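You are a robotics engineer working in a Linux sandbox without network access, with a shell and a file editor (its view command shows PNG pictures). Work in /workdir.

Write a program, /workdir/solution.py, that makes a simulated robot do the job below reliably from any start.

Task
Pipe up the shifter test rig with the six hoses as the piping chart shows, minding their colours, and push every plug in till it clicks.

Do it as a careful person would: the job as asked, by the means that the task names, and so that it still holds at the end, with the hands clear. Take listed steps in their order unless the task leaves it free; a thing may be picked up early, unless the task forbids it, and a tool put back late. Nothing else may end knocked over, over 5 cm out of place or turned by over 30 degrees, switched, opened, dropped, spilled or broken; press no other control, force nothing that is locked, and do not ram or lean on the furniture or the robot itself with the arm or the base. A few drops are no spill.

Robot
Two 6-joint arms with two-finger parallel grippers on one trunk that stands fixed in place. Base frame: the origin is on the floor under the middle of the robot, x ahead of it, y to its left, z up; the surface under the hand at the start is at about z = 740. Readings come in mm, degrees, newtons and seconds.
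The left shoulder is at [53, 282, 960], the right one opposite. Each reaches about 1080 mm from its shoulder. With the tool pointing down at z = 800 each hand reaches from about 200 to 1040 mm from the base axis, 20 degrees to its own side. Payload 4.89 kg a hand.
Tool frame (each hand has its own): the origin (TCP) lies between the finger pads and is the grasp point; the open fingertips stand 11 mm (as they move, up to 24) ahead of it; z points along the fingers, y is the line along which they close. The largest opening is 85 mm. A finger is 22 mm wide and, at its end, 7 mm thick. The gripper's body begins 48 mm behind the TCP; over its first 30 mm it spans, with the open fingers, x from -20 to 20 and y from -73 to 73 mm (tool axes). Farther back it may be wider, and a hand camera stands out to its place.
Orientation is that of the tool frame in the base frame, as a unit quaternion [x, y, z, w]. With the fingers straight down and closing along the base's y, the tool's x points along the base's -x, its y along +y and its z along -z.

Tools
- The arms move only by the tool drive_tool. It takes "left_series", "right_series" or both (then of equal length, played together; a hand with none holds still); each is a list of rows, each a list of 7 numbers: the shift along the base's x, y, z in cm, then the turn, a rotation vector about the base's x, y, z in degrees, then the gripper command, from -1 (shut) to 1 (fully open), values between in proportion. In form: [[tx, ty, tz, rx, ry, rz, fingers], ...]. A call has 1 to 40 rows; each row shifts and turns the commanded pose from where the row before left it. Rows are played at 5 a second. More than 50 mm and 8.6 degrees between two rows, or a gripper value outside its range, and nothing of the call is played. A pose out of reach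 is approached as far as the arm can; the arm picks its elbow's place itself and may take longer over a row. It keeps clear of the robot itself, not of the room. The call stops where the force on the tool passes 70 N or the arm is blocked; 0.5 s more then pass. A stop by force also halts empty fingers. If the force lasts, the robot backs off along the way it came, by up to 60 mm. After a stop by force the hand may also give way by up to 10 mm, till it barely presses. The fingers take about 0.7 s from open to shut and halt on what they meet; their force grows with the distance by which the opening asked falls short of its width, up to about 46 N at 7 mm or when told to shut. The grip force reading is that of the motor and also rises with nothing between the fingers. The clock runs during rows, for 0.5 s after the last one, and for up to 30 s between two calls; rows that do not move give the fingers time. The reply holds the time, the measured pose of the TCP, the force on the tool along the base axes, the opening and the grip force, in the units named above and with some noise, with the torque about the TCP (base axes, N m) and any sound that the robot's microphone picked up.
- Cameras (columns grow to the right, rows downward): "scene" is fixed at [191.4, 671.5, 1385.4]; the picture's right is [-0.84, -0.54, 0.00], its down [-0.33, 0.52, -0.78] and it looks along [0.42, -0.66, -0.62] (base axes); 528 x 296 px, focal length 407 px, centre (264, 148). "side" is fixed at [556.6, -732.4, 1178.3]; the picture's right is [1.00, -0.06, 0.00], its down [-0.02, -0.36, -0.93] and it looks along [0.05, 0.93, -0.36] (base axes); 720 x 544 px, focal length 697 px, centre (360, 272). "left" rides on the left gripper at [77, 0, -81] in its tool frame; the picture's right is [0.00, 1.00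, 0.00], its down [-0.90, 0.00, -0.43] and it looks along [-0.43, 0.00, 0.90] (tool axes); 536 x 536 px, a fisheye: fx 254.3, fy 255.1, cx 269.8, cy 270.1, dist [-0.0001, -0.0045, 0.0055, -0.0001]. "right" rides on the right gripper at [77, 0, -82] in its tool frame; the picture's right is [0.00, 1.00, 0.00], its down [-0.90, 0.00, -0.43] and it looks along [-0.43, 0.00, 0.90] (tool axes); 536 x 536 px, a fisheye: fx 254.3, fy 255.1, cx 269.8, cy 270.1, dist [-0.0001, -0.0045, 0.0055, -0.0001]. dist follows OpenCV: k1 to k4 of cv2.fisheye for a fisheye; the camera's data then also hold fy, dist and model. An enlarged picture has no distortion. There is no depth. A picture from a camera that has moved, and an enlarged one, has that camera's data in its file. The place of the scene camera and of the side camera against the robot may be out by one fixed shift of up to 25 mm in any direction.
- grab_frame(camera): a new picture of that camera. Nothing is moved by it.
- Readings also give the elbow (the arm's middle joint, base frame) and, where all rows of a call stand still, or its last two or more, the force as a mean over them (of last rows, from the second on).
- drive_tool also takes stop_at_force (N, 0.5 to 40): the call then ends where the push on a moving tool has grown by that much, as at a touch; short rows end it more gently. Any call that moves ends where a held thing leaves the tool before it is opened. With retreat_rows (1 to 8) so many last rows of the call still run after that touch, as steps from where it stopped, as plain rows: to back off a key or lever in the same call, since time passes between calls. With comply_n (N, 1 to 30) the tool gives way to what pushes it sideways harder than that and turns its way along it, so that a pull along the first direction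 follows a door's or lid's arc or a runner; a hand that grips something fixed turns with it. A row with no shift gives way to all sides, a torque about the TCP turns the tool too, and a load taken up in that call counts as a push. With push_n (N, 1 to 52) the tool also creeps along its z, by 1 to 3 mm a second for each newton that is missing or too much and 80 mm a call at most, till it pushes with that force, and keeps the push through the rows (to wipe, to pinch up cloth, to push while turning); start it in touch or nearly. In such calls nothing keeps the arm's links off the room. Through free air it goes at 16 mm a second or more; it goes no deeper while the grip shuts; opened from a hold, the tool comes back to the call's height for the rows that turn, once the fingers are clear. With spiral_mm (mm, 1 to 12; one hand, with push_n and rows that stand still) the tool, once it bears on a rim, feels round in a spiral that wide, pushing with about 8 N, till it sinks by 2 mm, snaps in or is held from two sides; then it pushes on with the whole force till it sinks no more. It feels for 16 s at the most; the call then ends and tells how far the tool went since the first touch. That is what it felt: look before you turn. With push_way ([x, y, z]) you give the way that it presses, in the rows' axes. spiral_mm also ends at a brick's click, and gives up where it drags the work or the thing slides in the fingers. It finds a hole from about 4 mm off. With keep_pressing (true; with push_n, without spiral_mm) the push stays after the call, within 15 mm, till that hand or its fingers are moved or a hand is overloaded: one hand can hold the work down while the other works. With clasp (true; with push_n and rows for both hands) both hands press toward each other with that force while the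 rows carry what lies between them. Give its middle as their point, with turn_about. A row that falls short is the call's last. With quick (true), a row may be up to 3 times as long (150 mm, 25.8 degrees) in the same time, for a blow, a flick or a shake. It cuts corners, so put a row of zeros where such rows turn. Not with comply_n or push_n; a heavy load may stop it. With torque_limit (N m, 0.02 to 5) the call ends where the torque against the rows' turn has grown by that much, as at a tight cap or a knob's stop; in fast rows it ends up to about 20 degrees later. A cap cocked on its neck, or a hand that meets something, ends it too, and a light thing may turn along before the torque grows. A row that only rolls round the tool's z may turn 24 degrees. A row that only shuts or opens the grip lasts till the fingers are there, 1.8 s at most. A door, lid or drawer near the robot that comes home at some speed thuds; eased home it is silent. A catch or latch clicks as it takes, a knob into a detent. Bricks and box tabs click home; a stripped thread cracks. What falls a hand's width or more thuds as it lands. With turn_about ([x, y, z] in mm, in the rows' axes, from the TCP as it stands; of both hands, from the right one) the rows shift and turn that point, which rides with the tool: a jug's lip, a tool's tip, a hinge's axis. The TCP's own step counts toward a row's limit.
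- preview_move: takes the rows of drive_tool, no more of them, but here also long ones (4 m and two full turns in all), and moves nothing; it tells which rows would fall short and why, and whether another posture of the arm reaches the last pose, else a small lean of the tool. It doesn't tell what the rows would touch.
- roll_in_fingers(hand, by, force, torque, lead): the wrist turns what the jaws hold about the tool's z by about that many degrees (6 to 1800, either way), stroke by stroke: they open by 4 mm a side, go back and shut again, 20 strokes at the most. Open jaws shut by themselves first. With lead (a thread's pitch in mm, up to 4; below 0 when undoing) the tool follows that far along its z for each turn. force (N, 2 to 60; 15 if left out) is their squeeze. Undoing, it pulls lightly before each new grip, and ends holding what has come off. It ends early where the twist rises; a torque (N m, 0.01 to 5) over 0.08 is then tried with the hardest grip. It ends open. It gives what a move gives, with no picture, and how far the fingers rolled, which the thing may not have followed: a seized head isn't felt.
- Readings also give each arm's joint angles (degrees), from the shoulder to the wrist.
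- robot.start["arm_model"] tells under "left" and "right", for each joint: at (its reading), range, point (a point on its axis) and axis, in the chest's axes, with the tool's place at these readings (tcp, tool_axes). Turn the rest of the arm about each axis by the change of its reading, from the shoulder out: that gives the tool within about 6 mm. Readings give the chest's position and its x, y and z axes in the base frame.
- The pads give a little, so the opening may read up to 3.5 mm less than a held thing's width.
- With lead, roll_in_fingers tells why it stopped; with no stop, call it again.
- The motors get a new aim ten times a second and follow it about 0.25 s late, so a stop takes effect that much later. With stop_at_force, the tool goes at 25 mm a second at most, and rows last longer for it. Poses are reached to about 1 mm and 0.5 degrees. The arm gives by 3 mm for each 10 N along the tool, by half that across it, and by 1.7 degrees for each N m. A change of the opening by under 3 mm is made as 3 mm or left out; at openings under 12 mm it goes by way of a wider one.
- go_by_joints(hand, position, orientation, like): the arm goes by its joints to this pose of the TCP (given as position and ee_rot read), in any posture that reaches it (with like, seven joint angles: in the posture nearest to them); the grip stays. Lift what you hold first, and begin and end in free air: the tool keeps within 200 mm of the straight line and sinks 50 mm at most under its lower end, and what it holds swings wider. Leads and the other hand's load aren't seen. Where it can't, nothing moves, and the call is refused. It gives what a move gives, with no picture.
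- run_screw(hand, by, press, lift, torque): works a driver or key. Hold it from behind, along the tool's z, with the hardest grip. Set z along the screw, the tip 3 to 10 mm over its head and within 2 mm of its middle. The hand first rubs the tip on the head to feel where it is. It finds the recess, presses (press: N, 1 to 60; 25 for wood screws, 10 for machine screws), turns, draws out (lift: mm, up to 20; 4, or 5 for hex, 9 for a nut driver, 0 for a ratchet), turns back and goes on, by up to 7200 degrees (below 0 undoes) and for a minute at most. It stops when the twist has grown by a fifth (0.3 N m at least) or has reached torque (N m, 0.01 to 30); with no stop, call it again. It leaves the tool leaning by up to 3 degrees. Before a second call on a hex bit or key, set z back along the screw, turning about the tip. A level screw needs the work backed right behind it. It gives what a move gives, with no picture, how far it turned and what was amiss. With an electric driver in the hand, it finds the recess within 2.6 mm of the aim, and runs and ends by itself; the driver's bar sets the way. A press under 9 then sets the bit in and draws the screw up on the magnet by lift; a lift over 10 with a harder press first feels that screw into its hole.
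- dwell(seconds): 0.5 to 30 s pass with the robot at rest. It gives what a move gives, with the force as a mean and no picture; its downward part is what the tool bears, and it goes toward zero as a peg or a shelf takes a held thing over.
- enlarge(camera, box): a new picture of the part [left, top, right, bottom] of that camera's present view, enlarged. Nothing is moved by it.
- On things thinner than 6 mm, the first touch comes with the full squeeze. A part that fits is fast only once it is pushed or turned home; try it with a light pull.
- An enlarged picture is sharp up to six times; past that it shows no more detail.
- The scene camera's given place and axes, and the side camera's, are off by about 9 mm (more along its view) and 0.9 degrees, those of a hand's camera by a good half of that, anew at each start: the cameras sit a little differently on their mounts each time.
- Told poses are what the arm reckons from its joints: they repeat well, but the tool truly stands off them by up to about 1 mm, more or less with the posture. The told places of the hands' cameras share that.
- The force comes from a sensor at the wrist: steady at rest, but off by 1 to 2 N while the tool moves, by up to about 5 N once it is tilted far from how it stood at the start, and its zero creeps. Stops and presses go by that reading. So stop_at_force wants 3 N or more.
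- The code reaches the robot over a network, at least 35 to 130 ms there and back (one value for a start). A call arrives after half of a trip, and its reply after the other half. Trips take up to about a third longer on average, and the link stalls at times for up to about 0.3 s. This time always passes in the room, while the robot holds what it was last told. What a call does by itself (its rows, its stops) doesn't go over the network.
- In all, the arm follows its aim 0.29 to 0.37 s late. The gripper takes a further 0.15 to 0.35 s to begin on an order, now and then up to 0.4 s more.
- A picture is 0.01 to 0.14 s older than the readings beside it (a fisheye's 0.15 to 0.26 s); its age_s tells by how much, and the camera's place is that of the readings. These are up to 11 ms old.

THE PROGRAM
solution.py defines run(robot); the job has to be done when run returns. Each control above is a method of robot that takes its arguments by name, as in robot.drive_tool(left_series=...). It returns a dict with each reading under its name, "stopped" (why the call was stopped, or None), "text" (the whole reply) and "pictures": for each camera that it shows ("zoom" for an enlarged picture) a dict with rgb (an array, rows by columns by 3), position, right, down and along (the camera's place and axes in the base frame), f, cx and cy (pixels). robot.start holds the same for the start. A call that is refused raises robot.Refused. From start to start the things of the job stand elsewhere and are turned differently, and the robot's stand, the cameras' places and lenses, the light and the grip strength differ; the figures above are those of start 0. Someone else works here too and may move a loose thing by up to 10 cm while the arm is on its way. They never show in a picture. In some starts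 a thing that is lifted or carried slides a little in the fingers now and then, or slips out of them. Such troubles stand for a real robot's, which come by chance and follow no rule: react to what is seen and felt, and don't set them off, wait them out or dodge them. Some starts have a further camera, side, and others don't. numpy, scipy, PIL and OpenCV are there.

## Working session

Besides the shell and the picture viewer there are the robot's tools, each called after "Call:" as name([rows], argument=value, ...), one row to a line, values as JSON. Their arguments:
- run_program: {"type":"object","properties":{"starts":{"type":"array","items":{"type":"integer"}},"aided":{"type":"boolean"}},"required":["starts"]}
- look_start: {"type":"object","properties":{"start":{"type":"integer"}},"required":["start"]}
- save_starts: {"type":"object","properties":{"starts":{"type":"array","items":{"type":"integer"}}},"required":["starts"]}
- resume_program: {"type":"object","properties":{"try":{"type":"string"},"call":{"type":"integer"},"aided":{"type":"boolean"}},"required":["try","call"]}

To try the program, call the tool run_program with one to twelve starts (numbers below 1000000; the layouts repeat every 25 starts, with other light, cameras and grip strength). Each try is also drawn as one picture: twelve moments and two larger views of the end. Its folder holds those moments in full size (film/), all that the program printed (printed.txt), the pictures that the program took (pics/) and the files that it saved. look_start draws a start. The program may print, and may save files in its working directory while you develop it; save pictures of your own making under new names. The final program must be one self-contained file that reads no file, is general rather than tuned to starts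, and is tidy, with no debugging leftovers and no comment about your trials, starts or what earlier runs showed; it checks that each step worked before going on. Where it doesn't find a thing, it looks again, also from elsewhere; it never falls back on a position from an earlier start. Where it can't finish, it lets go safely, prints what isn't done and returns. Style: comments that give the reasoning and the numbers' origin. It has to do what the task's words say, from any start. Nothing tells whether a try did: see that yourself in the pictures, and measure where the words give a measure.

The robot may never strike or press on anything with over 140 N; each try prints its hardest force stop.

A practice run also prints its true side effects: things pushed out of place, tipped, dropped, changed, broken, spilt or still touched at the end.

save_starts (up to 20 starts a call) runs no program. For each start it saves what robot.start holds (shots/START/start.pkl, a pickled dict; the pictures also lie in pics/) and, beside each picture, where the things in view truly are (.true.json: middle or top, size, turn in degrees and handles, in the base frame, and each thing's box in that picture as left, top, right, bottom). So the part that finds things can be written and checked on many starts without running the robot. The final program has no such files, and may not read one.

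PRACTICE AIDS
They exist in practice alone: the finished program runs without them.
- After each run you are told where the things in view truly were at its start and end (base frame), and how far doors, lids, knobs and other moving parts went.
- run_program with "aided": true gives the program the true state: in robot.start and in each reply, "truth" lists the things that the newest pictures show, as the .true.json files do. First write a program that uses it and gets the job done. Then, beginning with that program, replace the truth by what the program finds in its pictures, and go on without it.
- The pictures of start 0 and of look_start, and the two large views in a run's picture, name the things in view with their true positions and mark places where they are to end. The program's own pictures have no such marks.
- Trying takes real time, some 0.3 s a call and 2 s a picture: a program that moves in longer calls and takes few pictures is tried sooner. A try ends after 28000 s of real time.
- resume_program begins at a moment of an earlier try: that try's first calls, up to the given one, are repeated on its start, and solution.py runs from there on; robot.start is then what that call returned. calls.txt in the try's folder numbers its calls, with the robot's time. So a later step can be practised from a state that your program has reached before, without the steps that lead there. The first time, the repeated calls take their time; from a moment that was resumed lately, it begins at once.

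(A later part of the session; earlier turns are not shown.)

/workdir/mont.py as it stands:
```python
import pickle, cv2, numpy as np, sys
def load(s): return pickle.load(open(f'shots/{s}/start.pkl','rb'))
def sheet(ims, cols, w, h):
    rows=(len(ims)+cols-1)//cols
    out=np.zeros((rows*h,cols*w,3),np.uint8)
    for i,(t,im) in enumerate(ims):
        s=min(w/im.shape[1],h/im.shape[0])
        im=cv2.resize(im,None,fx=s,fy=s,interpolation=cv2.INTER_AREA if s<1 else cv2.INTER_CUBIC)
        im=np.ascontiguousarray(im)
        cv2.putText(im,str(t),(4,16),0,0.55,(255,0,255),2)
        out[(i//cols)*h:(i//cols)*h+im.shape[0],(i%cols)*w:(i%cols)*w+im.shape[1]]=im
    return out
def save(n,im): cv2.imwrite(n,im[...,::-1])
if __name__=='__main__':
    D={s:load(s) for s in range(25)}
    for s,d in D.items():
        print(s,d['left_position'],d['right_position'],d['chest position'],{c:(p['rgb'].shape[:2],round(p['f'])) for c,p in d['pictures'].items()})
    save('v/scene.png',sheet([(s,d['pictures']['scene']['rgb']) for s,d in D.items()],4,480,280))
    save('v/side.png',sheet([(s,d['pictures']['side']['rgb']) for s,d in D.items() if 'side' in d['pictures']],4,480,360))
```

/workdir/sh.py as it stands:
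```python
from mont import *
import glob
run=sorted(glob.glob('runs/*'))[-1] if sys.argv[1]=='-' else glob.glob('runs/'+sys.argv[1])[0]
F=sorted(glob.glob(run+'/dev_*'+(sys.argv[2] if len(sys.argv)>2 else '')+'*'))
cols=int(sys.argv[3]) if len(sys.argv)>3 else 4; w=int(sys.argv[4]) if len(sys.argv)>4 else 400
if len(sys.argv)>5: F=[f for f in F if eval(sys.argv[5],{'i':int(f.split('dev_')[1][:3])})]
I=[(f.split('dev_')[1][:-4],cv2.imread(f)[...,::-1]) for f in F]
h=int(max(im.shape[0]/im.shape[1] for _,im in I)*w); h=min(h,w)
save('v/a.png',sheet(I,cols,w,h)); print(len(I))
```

```bash
cd /workdir && awk '$1>=825 && $1<=1003' runs/020_start24/log.txt | cut -c1-220; ls runs/020_start24 | head -20; ls runs/020_start24/film
```

```text
 825   seat red 146 [ 1.  -0.5 -0.   0.9 -0. ] 1.0
 825 connect red 146 196 empty [196]
 827   pic 41 map
 827   hoses [('r', 146, 82)]
 827   can take red [210.4 321.5] 100.0 0.000 True
 835   plug [581.6 235.7   7.5] 103.0 rise -1.1 share 1.0
 840   lowered [581.4 236.1 765.7] aim-err [-0.   0.5  0.2] F [-0.1  0.1 -0.4] gap 22.0  
 842   shut [581.4 236.1 765.7] aim-err [-0.   0.5  0.2] F [-0.1  0.  -0.3] gap 14.4  
 854   DROP 3 4 [ 45.8 196.1] 86.4
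 858   carried [740.1 143.4 826.3] aim-err [ 0.1 -0.1  0.4] F [-0.6  0.3 -0.4] gap 0.0 slip 
 858   laid down [740.1 143.4 826.3] aim-err [ 0.1 -0.1  0.4] F [-0.6  0.3 -0.4] gap 0.0 slip 
 861 connect red 146 196 empty [196]
 863   pic 42 map
 863   hoses [('r', 146, 86)]
 863   can take red [ 10.2 212.2] 10.0 0.000 False
 863 free red
 863   pinch red at 81 wanted [79] of 86 cost 0.1 yaw -6.5
 873   lowered [714.7 150.6 764.5] aim-err [-0.   0.4  0.1] F [-0.5 -0.  -0.2] gap 15.9  
 875   shut [714.7 150.6 764.4] aim-err [-0.   0.4  0.2] F [-0.6 -0.1 -0.4] gap 2.8  
 878 connect red 146 196 empty [196]
 879   pic 43 map
 879   hoses [('r', 146, 86)]
 879   can take red [ 11.7 199.6] 0.0 0.000 True
 887   plug [739.8 148.5  12.6] 0.3 rise -17.8 share 1.0
 892   lowered [740.8 147.9 771.7] aim-err [-0.3  0.6 -0.4] F [-0.4 -0.2 -0.7] gap 22.0  
 893   shut [740.4 148.1 773.9] aim-err [ 0.1  0.4 -2.6] F [-1.3  0.   2.3] gap 14.4  
 896   DROP 0 3 [ 46.  200.8] 80.9
 900   carried [739.9 148.  820.9] aim-err [ 0.6  0.5 -0.4] F [ 0.7 -0.2 -0.5] gap 0.0 slip 
 900   laid down [739.9 148.  820.9] aim-err [ 0.6  0.5 -0.4] F [ 0.7 -0.2 -0.5] gap 0.0 slip 
 903 connect red 146 196 empty [196]
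 904   pic 44 map
 904   hoses [('r', 146, 86)]
 904   can take red [ 13.2 217.2] 10.0 0.000 False
 904 free red
 904   pinch red at 69 wanted [79] of 86 cost 0.7 yaw -2.6
 915   lowered [661.6 165.4 764.7] aim-err [-0.4  0.  -0.1] F [ 0.2 -0.  -0.2] gap 15.9  
 917   shut [661.6 165.3 764.8] aim-err [-0.4  0.1 -0.2] F [ 0.2 -0.1 -0.2] gap 2.4  
 919 connect red 146 196 empty [196]
 921   pic 45 map
 921   hoses [('r', 146, 85)]
 921   can take red [ 12.2 216.2] 10.0 0.000 False
 921 free red
 921   pinch red at 63 wanted [78] of 85 cost 1.0 yaw 15.0
 932   lowered [641.5 159.2 764.4] aim-err [-0.5  0.6  0.2] F [ 0.4  0.  -0.6] gap 15.9  
 934   shut [641.5 159.1 764.5] aim-err [-0.5  0.7  0.1] F [ 0.4  0.  -0.5] gap 2.8  
 937 connect red 146 196 empty [196]
 939   pic 46 map
 939   hoses [('r', 146, 85)]
 939   can take red [ 11.2 215.2] 10.0 0.000 False
 939 free red
 939   pinch red at 80 wanted [78] of 85 cost 0.3 yaw -4.0
 947   lowered [711.7 153.4 764.6] aim-err [-0.7  0.7 -0. ] F [0.4 0.2 0.1] gap 15.6  
 948   shut [711.7 153.4 764.6] aim-err [-0.7  0.7 -0. ] F [0.4 0.2 0.2] gap 2.8  
 951 connect red 146 196 empty [196]
 953   pic 47 map
 953   hoses [('r', 146, 86)]
 953   can take red [ 10.2 210.2] 10.0 0.000 False
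 953 free red
 953   pinch red at 80 wanted [79] of 86 cost 1.1 yaw -7.0
 963   lowered [711.2 149.4 764.7] aim-err [-0.5  0.2 -0.1] F [ 0.   0.6 -0.3] gap 16.4  
 965   shut [711.2 149.4 764.8] aim-err [-0.5  0.2 -0.2] F [-0.   0.6 -0.2] gap 2.8  
 968 connect red 146 196 empty [196]
 969   pic 48 map
 969   hoses [('r', 146, 85)]
 969   can take red [ 12.7 197.6] 0.0 0.000 True
 977   plug [740.2 147.3  11.3] 0.7 rise -15.9 share 1.0
 982   lowered [741.3 147.5 770.7] aim-err [-0.4 -0.2 -0.7] F [ 0.9 -0.7  0.5] gap 22.4  
 983   shut [741.3 147.4 770.8] aim-err [-0.4 -0.1 -0.8] F [ 0.6 -0.6  0.8] gap 17.2  
 986 connect red 146 196 empty [196]
 988   pic 49 map
 988   hoses [('r', 146, 85)]
 988   can take red [ 11.7 198.6] 0.0 0.000 True
 994   plug [739.8 147.7  11.9] 1.2 rise -16.7 share 1.0
 998   lowered [741.1 147.6 770.1] aim-err [-0.6  0.1  0.5] F [-0.4  0.6 -0.2] gap 22.4  
1000   shut [741.1 147.6 770.2] aim-err [-0.6  0.1  0.4] F [-0.4  0.7  0. ] gap 17.2  
1003 checkpoint {21: 'blue', 106: 'blue', 66: 'yellow', 256: 'yellow', 146: 'red'}
1003 connect blue -21 -106 empty [-21, -106]
calls.txt
dev_001_map.jpg
dev_002_map.jpg
dev_003_map.jpg
dev_004_map.jpg
dev_005_map.jpg
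dev_006_map.jpg
dev_007_map.jpg
dev_008_map.jpg
dev_009_map.jpg
dev_010_map.jpg
dev_011_map.jpg
dev_012_map.jpg
dev_013_map.jpg
dev_014_map.jpg
dev_015_map.jpg
dev_016_map.jpg
dev_017_map.jpg
dev_018_map.jpg
dev_019_map.jpg
00_0s.png
01_34s.png
02_85s.png
03_163s.png
04_284s.png
05_417s.png
06_652s.png
07_900s.png
08_1109s.png
09_1297s.png
10_1594s.png
11_1848s.png
```

```bash
cd /workdir && python3 sh.py 020_start24 map 4 420 '41<=i<=49 or 67<=i<=69'
```

```text
12
```

View /workdir/v/a.png

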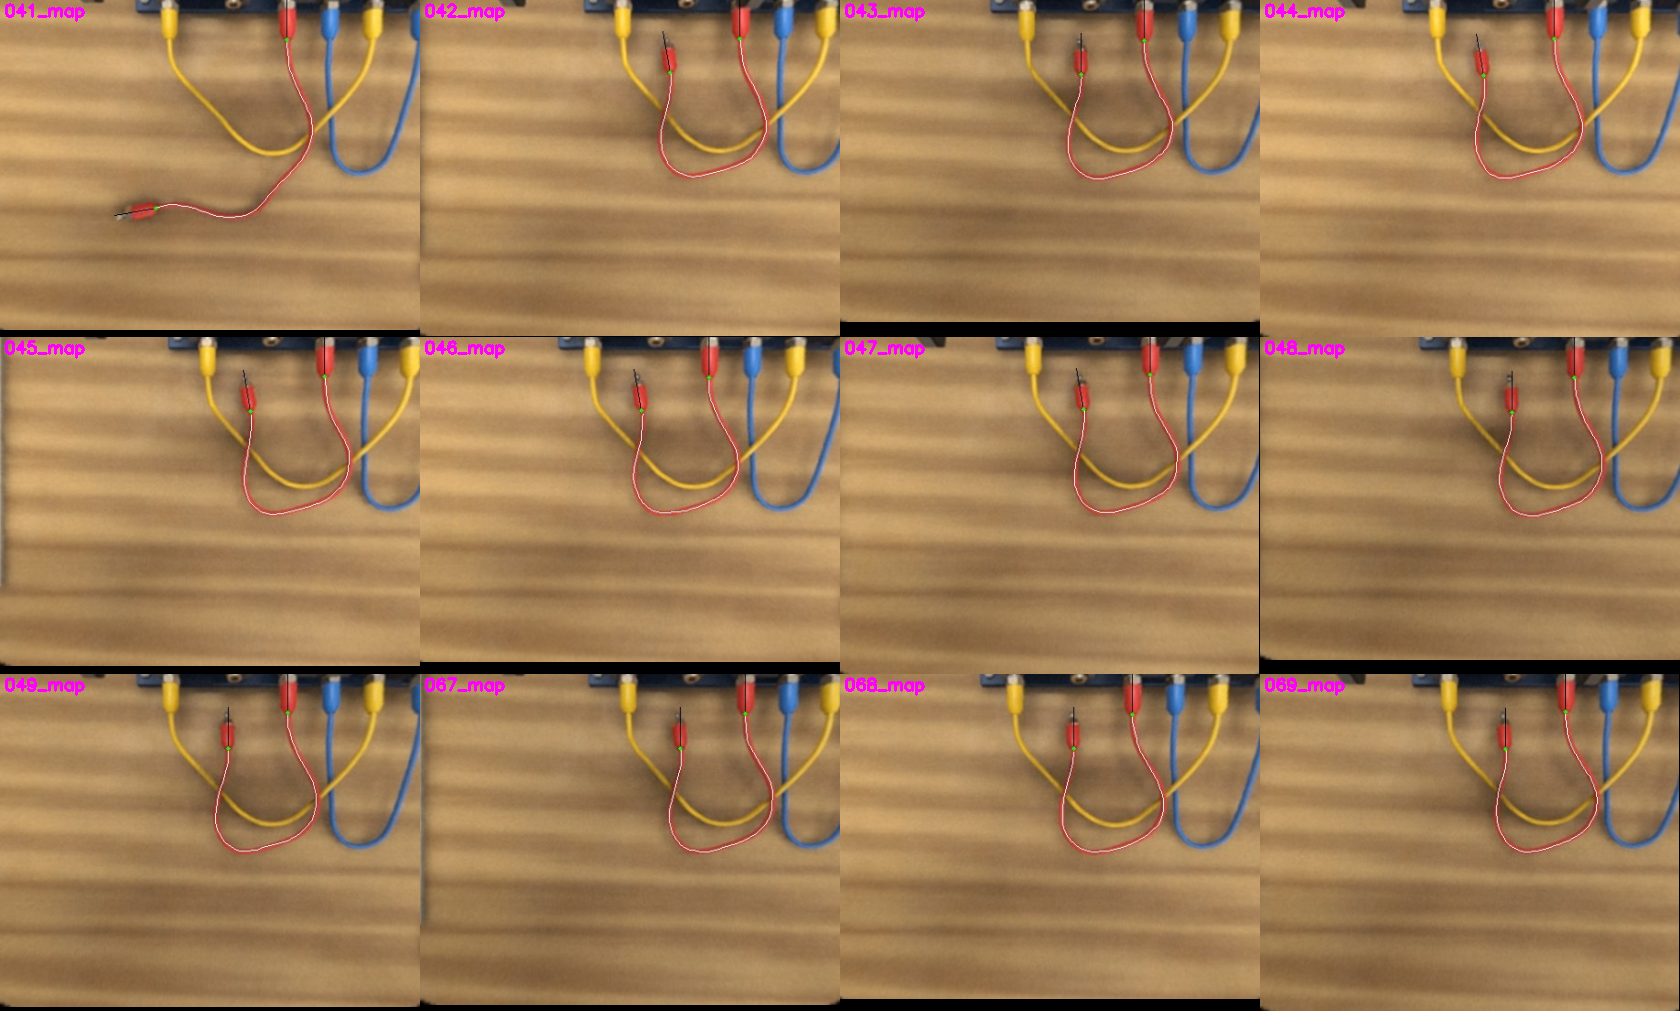

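```bash
cd /workdir && awk '$1>=1394 && $1<=1540' runs/020_start24/log.txt | grep -v "pic\|connect\|hoses\|free" | cut -c1-170; grep table runs/020_start24/log.txt; echo; awk '$1>=324 && $1<=520' runs/020_start2/log.txt | grep  "plug\|shut\|hand\|lowered" | cut -c1-150; grep -h "table\|calib" runs/020_start2/log.txt; grep -h "  shut" runs/0{16,19,20}*/log.txt | grep -o "gap [0-9.]*" | sort | uniq -c | sort -k3 -n | awk '{printf "%s:%s ",$3,$1}'
```

```text
1394   seat yellow 256 [ 0.9 -0.1 -0.   0.6 -0. ] 1.0
1394 checkpoint {21: 'blue', 106: 'blue', 66: 'yellow', 256: 'yellow', 146: 'red', -21: 'blue', -106: 'blue', -66: 'red', -196: 'red', -146: 'yellow', -256: 'yellow'}
1394 checkpoint {21: 'blue', 106: 'blue', 66: 'yellow', 256: 'yellow', 146: 'red', -21: 'blue', -106: 'blue', -66: 'red', -196: 'red', -146: 'yellow', -256: 'yellow'}
1394 checkpoint {21: 'blue', 106: 'blue', 66: 'yellow', 256: 'yellow', 146: 'red', -21: 'blue', -106: 'blue', -66: 'red', -196: 'red', -146: 'yellow', -256: 'yellow'}
1396   can take red [ 11.7 198.6] 0.0 0.000 True
1396   pinch red at 59 wanted [79] of 86 cost 1.3 yaw 41.8
1408   lowered [626.8 145.7 765. ] aim-err [ 0.2  0.9 -0.4] F [-0.5 -0.7  1.3] gap 16.4  
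1409   shut [626.9 145.7 765.1] aim-err [ 0.1  0.9 -0.5] F [-0.4 -0.8  1.2] gap 2.8  
1415   can take red [ 11.7 196.6] 0.0 0.000 False
1415   pinch red at 54 wanted [78] of 85 cost 1.6 yaw 72.2
1426   lowered [617.9 130.2 767.7] aim-err [0. 0. 0.] F [-0.6  0.1  1.7] gap 15.9 stopped in row 6 (left hand): the force on the tool changed by as much as was asked; the
1431   can take red [ 12.7 196.6] 0.0 0.000 False
1431   pinch red at 76 wanted [79] of 86 cost 1.7 yaw -15.0
1442   lowered [692.7 148.3 769.6] aim-err [0. 0. 0.] F [0.9 0.3 3.1] gap 15.6 stopped in row 6 (left hand): the force on the tool changed by as much as was asked; the c 
1445   can take red [ 16.2 206.3] 10.0 0.000 True
1445   pinch red at 50 wanted [78] of 85 cost 1.9 yaw 95.2
1457   lowered [614.  111.6 768.7] aim-err [0. 0. 0.] F [-0.9  1.   6.9] gap 15.9 stopped in row 7 (left hand): the force on the tool changed by as much as was asked; the
1463   can take red [ 15.7 199.6] 0.0 0.000 True
1463   pinch red at 64 wanted [77] of 84 cost 1.9 yaw 14.0
1473   lowered [645.  152.5 764.4] aim-err [0.2 0.2 0.2] F [-0.1 -0.   0.4] gap 15.6  
1475   shut [645.  152.5 764.4] aim-err [0.2 0.2 0.2] F [-0.1 -0.1  0.4] gap 2.8  
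1479   can take red [ 16.2 210.3] 10.0 0.000 False
1479   pinch red at 46 wanted [77] of 84 cost 2.1 yaw -75.6
1490   lowered [620.1  93.7 767.8] aim-err [0. 0. 0.] F [-0.1 -0.3  2.3] gap 16.4 stopped in row 6 (left hand): the force on the tool changed by as much as was asked; the
1495   can take red [ 17.2 210.3] 10.0 0.000 True
1495   pinch red at 40 wanted [77] of 84 cost 2.5 yaw -60.3
1506   lowered [626.   75.  768.7] aim-err [0. 0. 0.] F [ 0.3 -0.4  3.4] gap 16.4 stopped in row 6 (left hand): the force on the tool changed by as much as was asked; the
1510   can take red [ 17.2 211.3] 10.0 0.000 True
1510   pinch red at 76 wanted [78] of 85 cost 2.7 yaw -8.3
1521   lowered [693.1 150.5 769.6] aim-err [0. 0. 0.] F [ 0.3 -0.1  2. ] gap 15.6 stopped in row 6 (left hand): the force on the tool changed by as much as was asked; the
1524   can take red [ 19.2 211.3] 10.0 0.000 True
1524   pinch red at 56 wanted [77] of 84 cost 2.4 yaw 58.0
1536   lowered [618.4 129.8 764.6] aim-err [-0.   0.5 -0. ] F [-0.6 -1.   0.8] gap 15.9  
1538   shut [618.4 129.8 764.6] aim-err [-0.   0.5 -0. ] F [-0.5 -0.9  0.8] gap 2.8  
  15 table [np.float64(739.9), np.float64(740.2)]
  47 table [np.float64(739.8), np.float64(739.9)]

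 340   plug [498.   70.2   6. ] -11.9 rise -4.7 share 1.0
 345   lowered [499.   69.6 766. ] aim-err [-0.6  0.6 -0.3] F [-0.3 -0.1  0.2] gap 22.4  
 346   shut [499.   69.7 766.1] aim-err [-0.6  0.5 -0.4] F [-0.3  0.   0.4] gap 17.2  
 361   plug [497.4  69.4   6.3] -12.9 rise -5.0 share 1.0
 366   lowered [498.5  69.7 765.8] aim-err [-0.5 -0.4 -0.1] F [ 0.1 -0.4  0.2] gap 21.6  
 367   shut [498.5  69.7 765.9] aim-err [-0.5 -0.4 -0.2] F [ 0.1 -0.3  0.4] gap 17.2  
 385   lowered [458.2  74.9 764. ] aim-err [-0.7  0.5  0.4] F [ 0.1 -0.1  0.4] gap 15.6  
 386   shut [458.1  74.9 764. ] aim-err [-0.6  0.5  0.4] F [ 0.1 -0.1  0.4] gap 3.5  
 410   plug [490.9  60.6   6. ] -8.7 rise -4.3 share 1.0
 415   lowered [491.9  60.7 765.4] aim-err [-0.6 -0.1  0.3] F [0.3 0.1 0.1] gap 22.0  
 417   shut [491.9  60.7 765.5] aim-err [-0.6 -0.1  0.2] F [0.4 0.1 0.2] gap 17.2  
 432   plug [490.7  60.1   5.8] -8.6 rise -3.3 share 1.0
 437   lowered [491.1  59.4 765.8] aim-err [-0.1  0.8 -0.1] F [0.1 0.1 0.2] gap 22.4  
 438   shut [491.1  59.4 765.9] aim-err [-0.1  0.8 -0.2] F [0.2 0.2 0.4] gap 17.2  
 457   lowered [450.1  64.6 764.3] aim-err [ 0.2 -0.3  0.1] F [-0.2  0.3  0.2] gap 15.6  
 459   shut [450.1  64.5 764.3] aim-err [ 0.2 -0.2  0.1] F [-0.1  0.2  0.3] gap 3.5  
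 481   plug [464.3  56.4   5.9] -11.3 rise -3.7 share 1.0
 486   lowered [464.7  56.4 765.3] aim-err [0.1 0.  0.4] F [-0.1  0.2  0.2] gap 22.4  
 487   shut [464.7  56.4 765.4] aim-err [0.1 0.  0.3] F [-0.   0.4  0.4] gap 17.2  
 503   plug [464.2  56.1   5.6] -11.8 rise -3.7 share 1.0
 508   lowered [464.2  56.6 765.5] aim-err [ 0.4 -0.5  0.2] F [ 0.4 -0.3  0.3] gap 21.6  
 510   shut [464.2  56.6 765.5] aim-err [ 0.4 -0.5  0.2] F [ 0.2 -0.1  0.4] gap 14.7  
  16 table [np.float64(739.7), np.float64(739.8)]
  32 calibrated left 739.7 [786.2  45.3 783.7] -0.2 [-1.6 -2.7 -9.8] 0.2 [7, 7, 5, 4, 5]
  50 table [np.float64(739.5), np.float64(739.6)]
  66 calibrated right 739.5 [785.   47.7 783.5] 0.0 [-0.7  1.6  6.6] 0.1 [6, 6, 6, 4, 5]
2.4:1 2.8:13 2.9:1 3.0:3 3.1:3 3.2:12 3.3:2 3.5:14 3.6:6 3.8:4 3.9:5 4.0:25 4.1:20 4.2:5 4.3:40 4.4:34 4.5:13 4.6:14 13.9:8 14.0:18 14.1:13 14.3:51 14.4:172 14.5:39 14.7:1 16.7:1 17.2:11 
```

```bash
cd /workdir && awk '$1>=1204 && $1<=1325' runs/020_start21/log.txt | grep -v "connect\|hoses\|free" | cut -c1-190; python3 sh.py 020_start21 map 4 400 '57<=i<=64 or 77<=i<=81'
```

```text
1204   seat red -66 [ 0.8 -0.4  0.   1.2 -0. ] 1.0
1206   pic 52 map
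1206   can take red [  21. -153.] -20.0 0.000 False
1206   pinch red at 76 wanted [74] of 81 cost 1.7 yaw -21.5
1217   lowered [ 703.8 -182.4  769.5] aim-err [0. 0. 0.] F [0.  0.1 2.3] gap 15.9 stopped in row 6 (right hand): the force on the tool changed by as much as was asked; the  
1220   pic 53 map
1220   can take red [  21. -152.] -20.0 0.000 False
1220   pinch red at 49 wanted [75] of 82 cost 1.8 yaw -52.3
1230   lowered [ 604.8 -131.4  764.5] aim-err [0. 0. 0.] F [0.3 0.6 1.2] gap 15.7 stopped in row 7 (right hand): the force on the tool changed by as much as was asked; the  
1232   shut [ 605.1 -131.5  764.5] aim-err [-0.3  0.1  0. ] F [1.2 0.6 1. ] gap 4.1  
1236   DROP 2 3 [188.  -94.9] 79.6
1241   dragged [ 598.6 -148.1  818.9] aim-err [-1.2  0.2  0.6] F [3.  0.8 0.4] gap 3.5 slip 
1246   pic 54 map
1246   can take red [  13. -147.] -20.0 0.000 False
1246   pinch red at 67 wanted [77] of 84 cost 0.7 yaw -18.0
1257   lowered [ 664.7 -163.2  764.5] aim-err [-0.2  0.5  0.1] F [0.4 0.9 0.7] gap 16.5  
1259   shut [ 664.8 -163.2  764.6] aim-err [-0.3  0.5 -0. ] F [0.8 0.9 0.9] gap 3.5  
1262   dragged [ 664.2 -165.2  818.7] aim-err [0. 0. 0.] F [ 4.9  1.7 -2.3] gap 3.5 stopped in row 4 (right hand): the force on the tool changed by as much as was asked; the  
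1267   pic 55 map
1267   can take red [  16. -149.] -20.0 0.000 False
1267   pinch red at 73 wanted [80] of 87 cost 0.5 yaw -20.4
1278   lowered [ 675.2 -164.3  765.2] aim-err [ 0.1  0.1 -0.6] F [-0.2  0.4  0.3] gap 16.5  
1280   shut [ 675.3 -164.2  765.3] aim-err [ 0.  -0.  -0.7] F [0.4 0.4 0.6] gap 3.5  
1282   dragged [ 676.7 -164.3  809. ] aim-err [0. 0. 0.] F [ 5.   1.8 -3. ] gap 3.5 stopped in row 3 (right hand): the force on the tool changed by as much as was asked; the  
1288   pic 56 map
1288   can take red [  15.4 -157.1] -30.0 0.000 False
1288   pinch red at 78 wanted [81] of 88 cost 1.1 yaw -27.0
1299   lowered [ 698.  -167.5  765. ] aim-err [-0.9 -0.3 -0.4] F [0.4 0.8 0.6] gap 16.5  
1300   shut [ 698.1 -167.4  765.1] aim-err [-1.  -0.4 -0.5] F [0.9 1.5 0.9] gap 3.5  
1303   dragged [ 698.9 -166.7  796.3] aim-err [0. 0. 0.] F [ 3.6  2.4 -2.9] gap 3.5 stopped in row 3 (right hand): the force on the tool changed by as much as was asked; the  
1310   pic 57 map
1310   can take red [   5.1 -130. ] -20.0 0.090 False
1310   pinch red at 69 wanted [73] of 80 cost 0.3 yaw -13.0
1321   lowered [ 698.2 -153.   764.6] aim-err [ 0.6 -0.7 -0. ] F [0. 1. 1.] gap 15.9  
1322   shut [ 698.2 -153.   764.6] aim-err [ 0.6 -0.7 -0. ] F [0.  0.9 0.9] gap 2.9  
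1325 checkpoint {21: 'blue', 106: 'blue', 66: 'yellow', 256: 'yellow', 146: 'red', 196: 'red', -21: 'blue', -106: 'blue', -66: 'red'}
13
```

View /workdir/v/a.png

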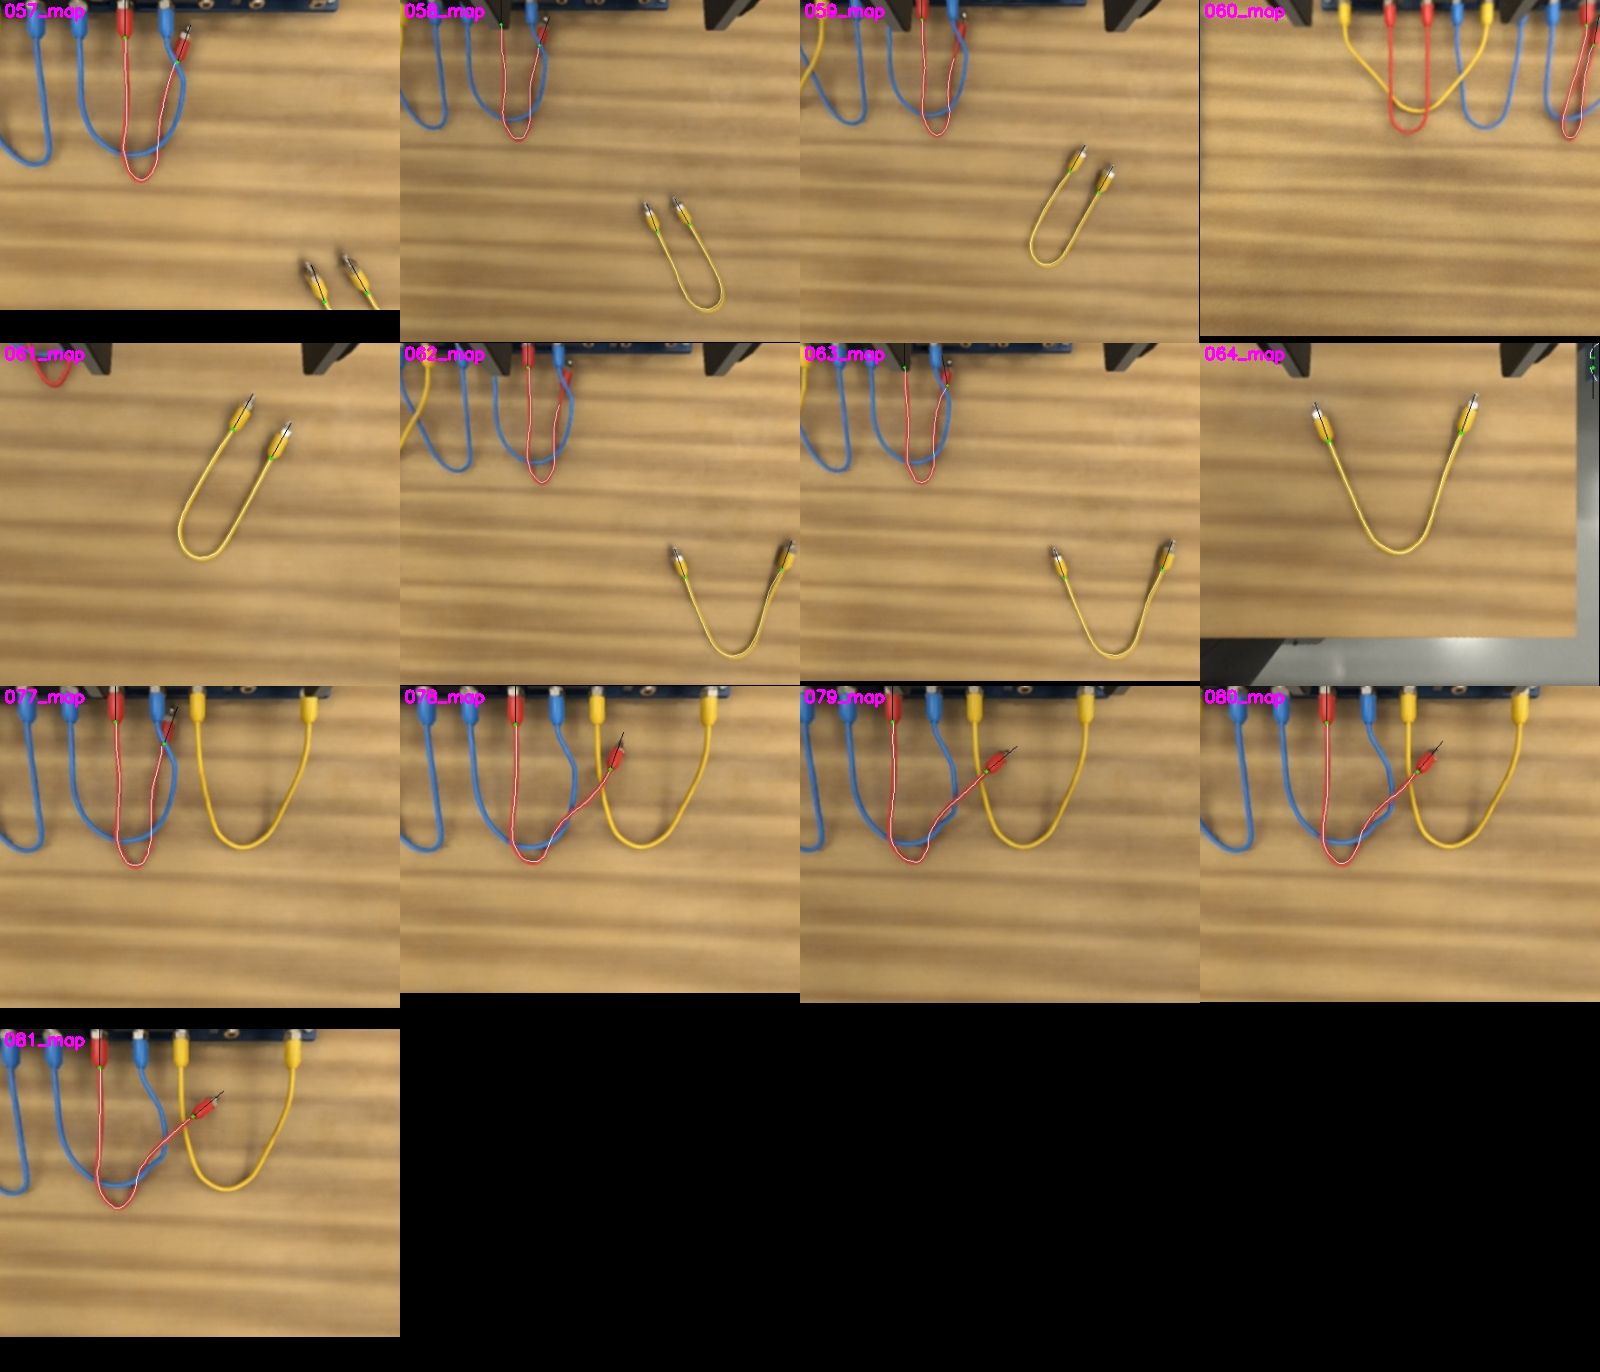

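```bash
cd /workdir && for k in "b21/1" "y66/1" "r146/1" "b-21/1" "r-66/1" "y-146/1"; do echo -n "$k: "; for r in 016 019; do sh lg.sh $r x | grep " $k:" | sed -e 's/^[0-9]* [^ ]* //; s/ ok.*//; s/ e[0-9].*//' | tr '\n' ';'; done; echo; done; python3 t15.py '020*' | tail -30
```

```text
b21/1: (92,206,60) INHAND[0.7, -0.2, 1.1],0.5;(171,219,90);(137,221,80);(187,213,100);(87,204,60);(147,221,80);(152,221,80);(149,215,80);(177,219,90);(214,225,100) INHAND[1.0, 0.5, -0.6],0.5;(167,217,90);(164,217,90);(173,234,90);(83,202,60);
y66/1: (179,260,90);(156,237,80);(168,255,90) INHAND[0.3, -0.8, 0.4],0.5;(170,265,90);(165,258,90);(174,266,90);(169,257,90);(178,272,90);(175,267,90);(185,283,110);(197,267,100);(173,260,90);(174,256,90);(123,235,70);
r146/1: (167,343,90);(75,330,60);(94,328,60);(166,342,90);(114,337,70);(171,340,90);(124,338,70);(208,332,100);(123,341,70) INHAND[0.8, -2.3, 0.9],1.0;(206,350,100);(154,340,80);(172,334,90);(200,327,100);(111,344,70);
b-21/1: (184,-206,-90);(184,-192,-90);(199,-211,-100);(207,-265,-90)!c0.1,True FREE p0.3 ;(37,-100,-10)!c0.1,True FREE p0.6 ;(37,-100,-10)!c0.1,True FREE p0.4 LOWERED(16.0 stopped in row 6 (right h) ;(37,-100,-10)!c0.1,True FREE p0.5 LOWERED(15.6 stopped in row 6 (right h) ;(38,-100,-10)!c0.1,True FREE p0.6 LOWERED(15.6 stopped in row 7 (right h) ;(38,-100,-10)!c0.1,True FREE p0.5 LOWERED(15.6 stopped in row 6 (right h) ;(38,-100,-10)!c0.1,True FREE p0.6 LOWERED(16.0 stopped in row 7 (right h) ;(38,-100,-10)!c0.1,True FREE p0.6 ;(85,-165,-40)!c0.1,True FREE p0.1 ;(32,-117,-10);(184,-210,-90);(192,-215,-100);(196,-220,-100);(180,-205,-90);(189,-211,-100);(190,-224,-90);(192,-230,-90);(198,-222,-100);(180,-212,-90);(202,-224,-100);
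r-66/1: (83,-256,-60);(49,-234,-50);(172,25,110);(83,-254,-60);(59,-248,-50);(121,-272,-80);(24,-189,-30);(95,-258,-60);(213,-259,-100);(43,-218,-40);(183,-276,-90) INHAND[0.2, -2.4, 0.1],0.9;(158,-270,-80);(104,-262,-70);(39,-215,-40);
y-146/1: (185,-334,-90);(188,-336,-90);(185,-333,-90);(181,-342,-90);(178,-333,-90);(199,-337,-100);(178,-343,-90);(173,-337,-90);(174,-339,-90);(183,-338,-90);(179,-344,-90);(195,-344,-100);(173,-338,-90);(175,-346,-90);
0 10 [31, 36, 44, 45, 47, 48, 49, 51, 51, 52, 53, 54, 54, 56, 57, 58, 59, 60, 61, 63, 63, 64, 64, 64, 64, 65, 67, 67, 68, 68, 71, 72, 74, 74, 77, 91, 100, 126] mid [-18, -17, -15, -14, -14, -13, -12, -9, -6, -5, -4, 0, 0, 2, 2, 6, 6, 7, 7, 7, 8, 8, 9, 9, 10, 10, 12, 13, 13, 14, 15, 17, 18, 19, 20, 24, 30, 36]
1 6 [31, 33, 43, 44, 93, 109] mid [-65, -53, -25, 13, 62, 65]
1 7 [96] mid [-19]
```

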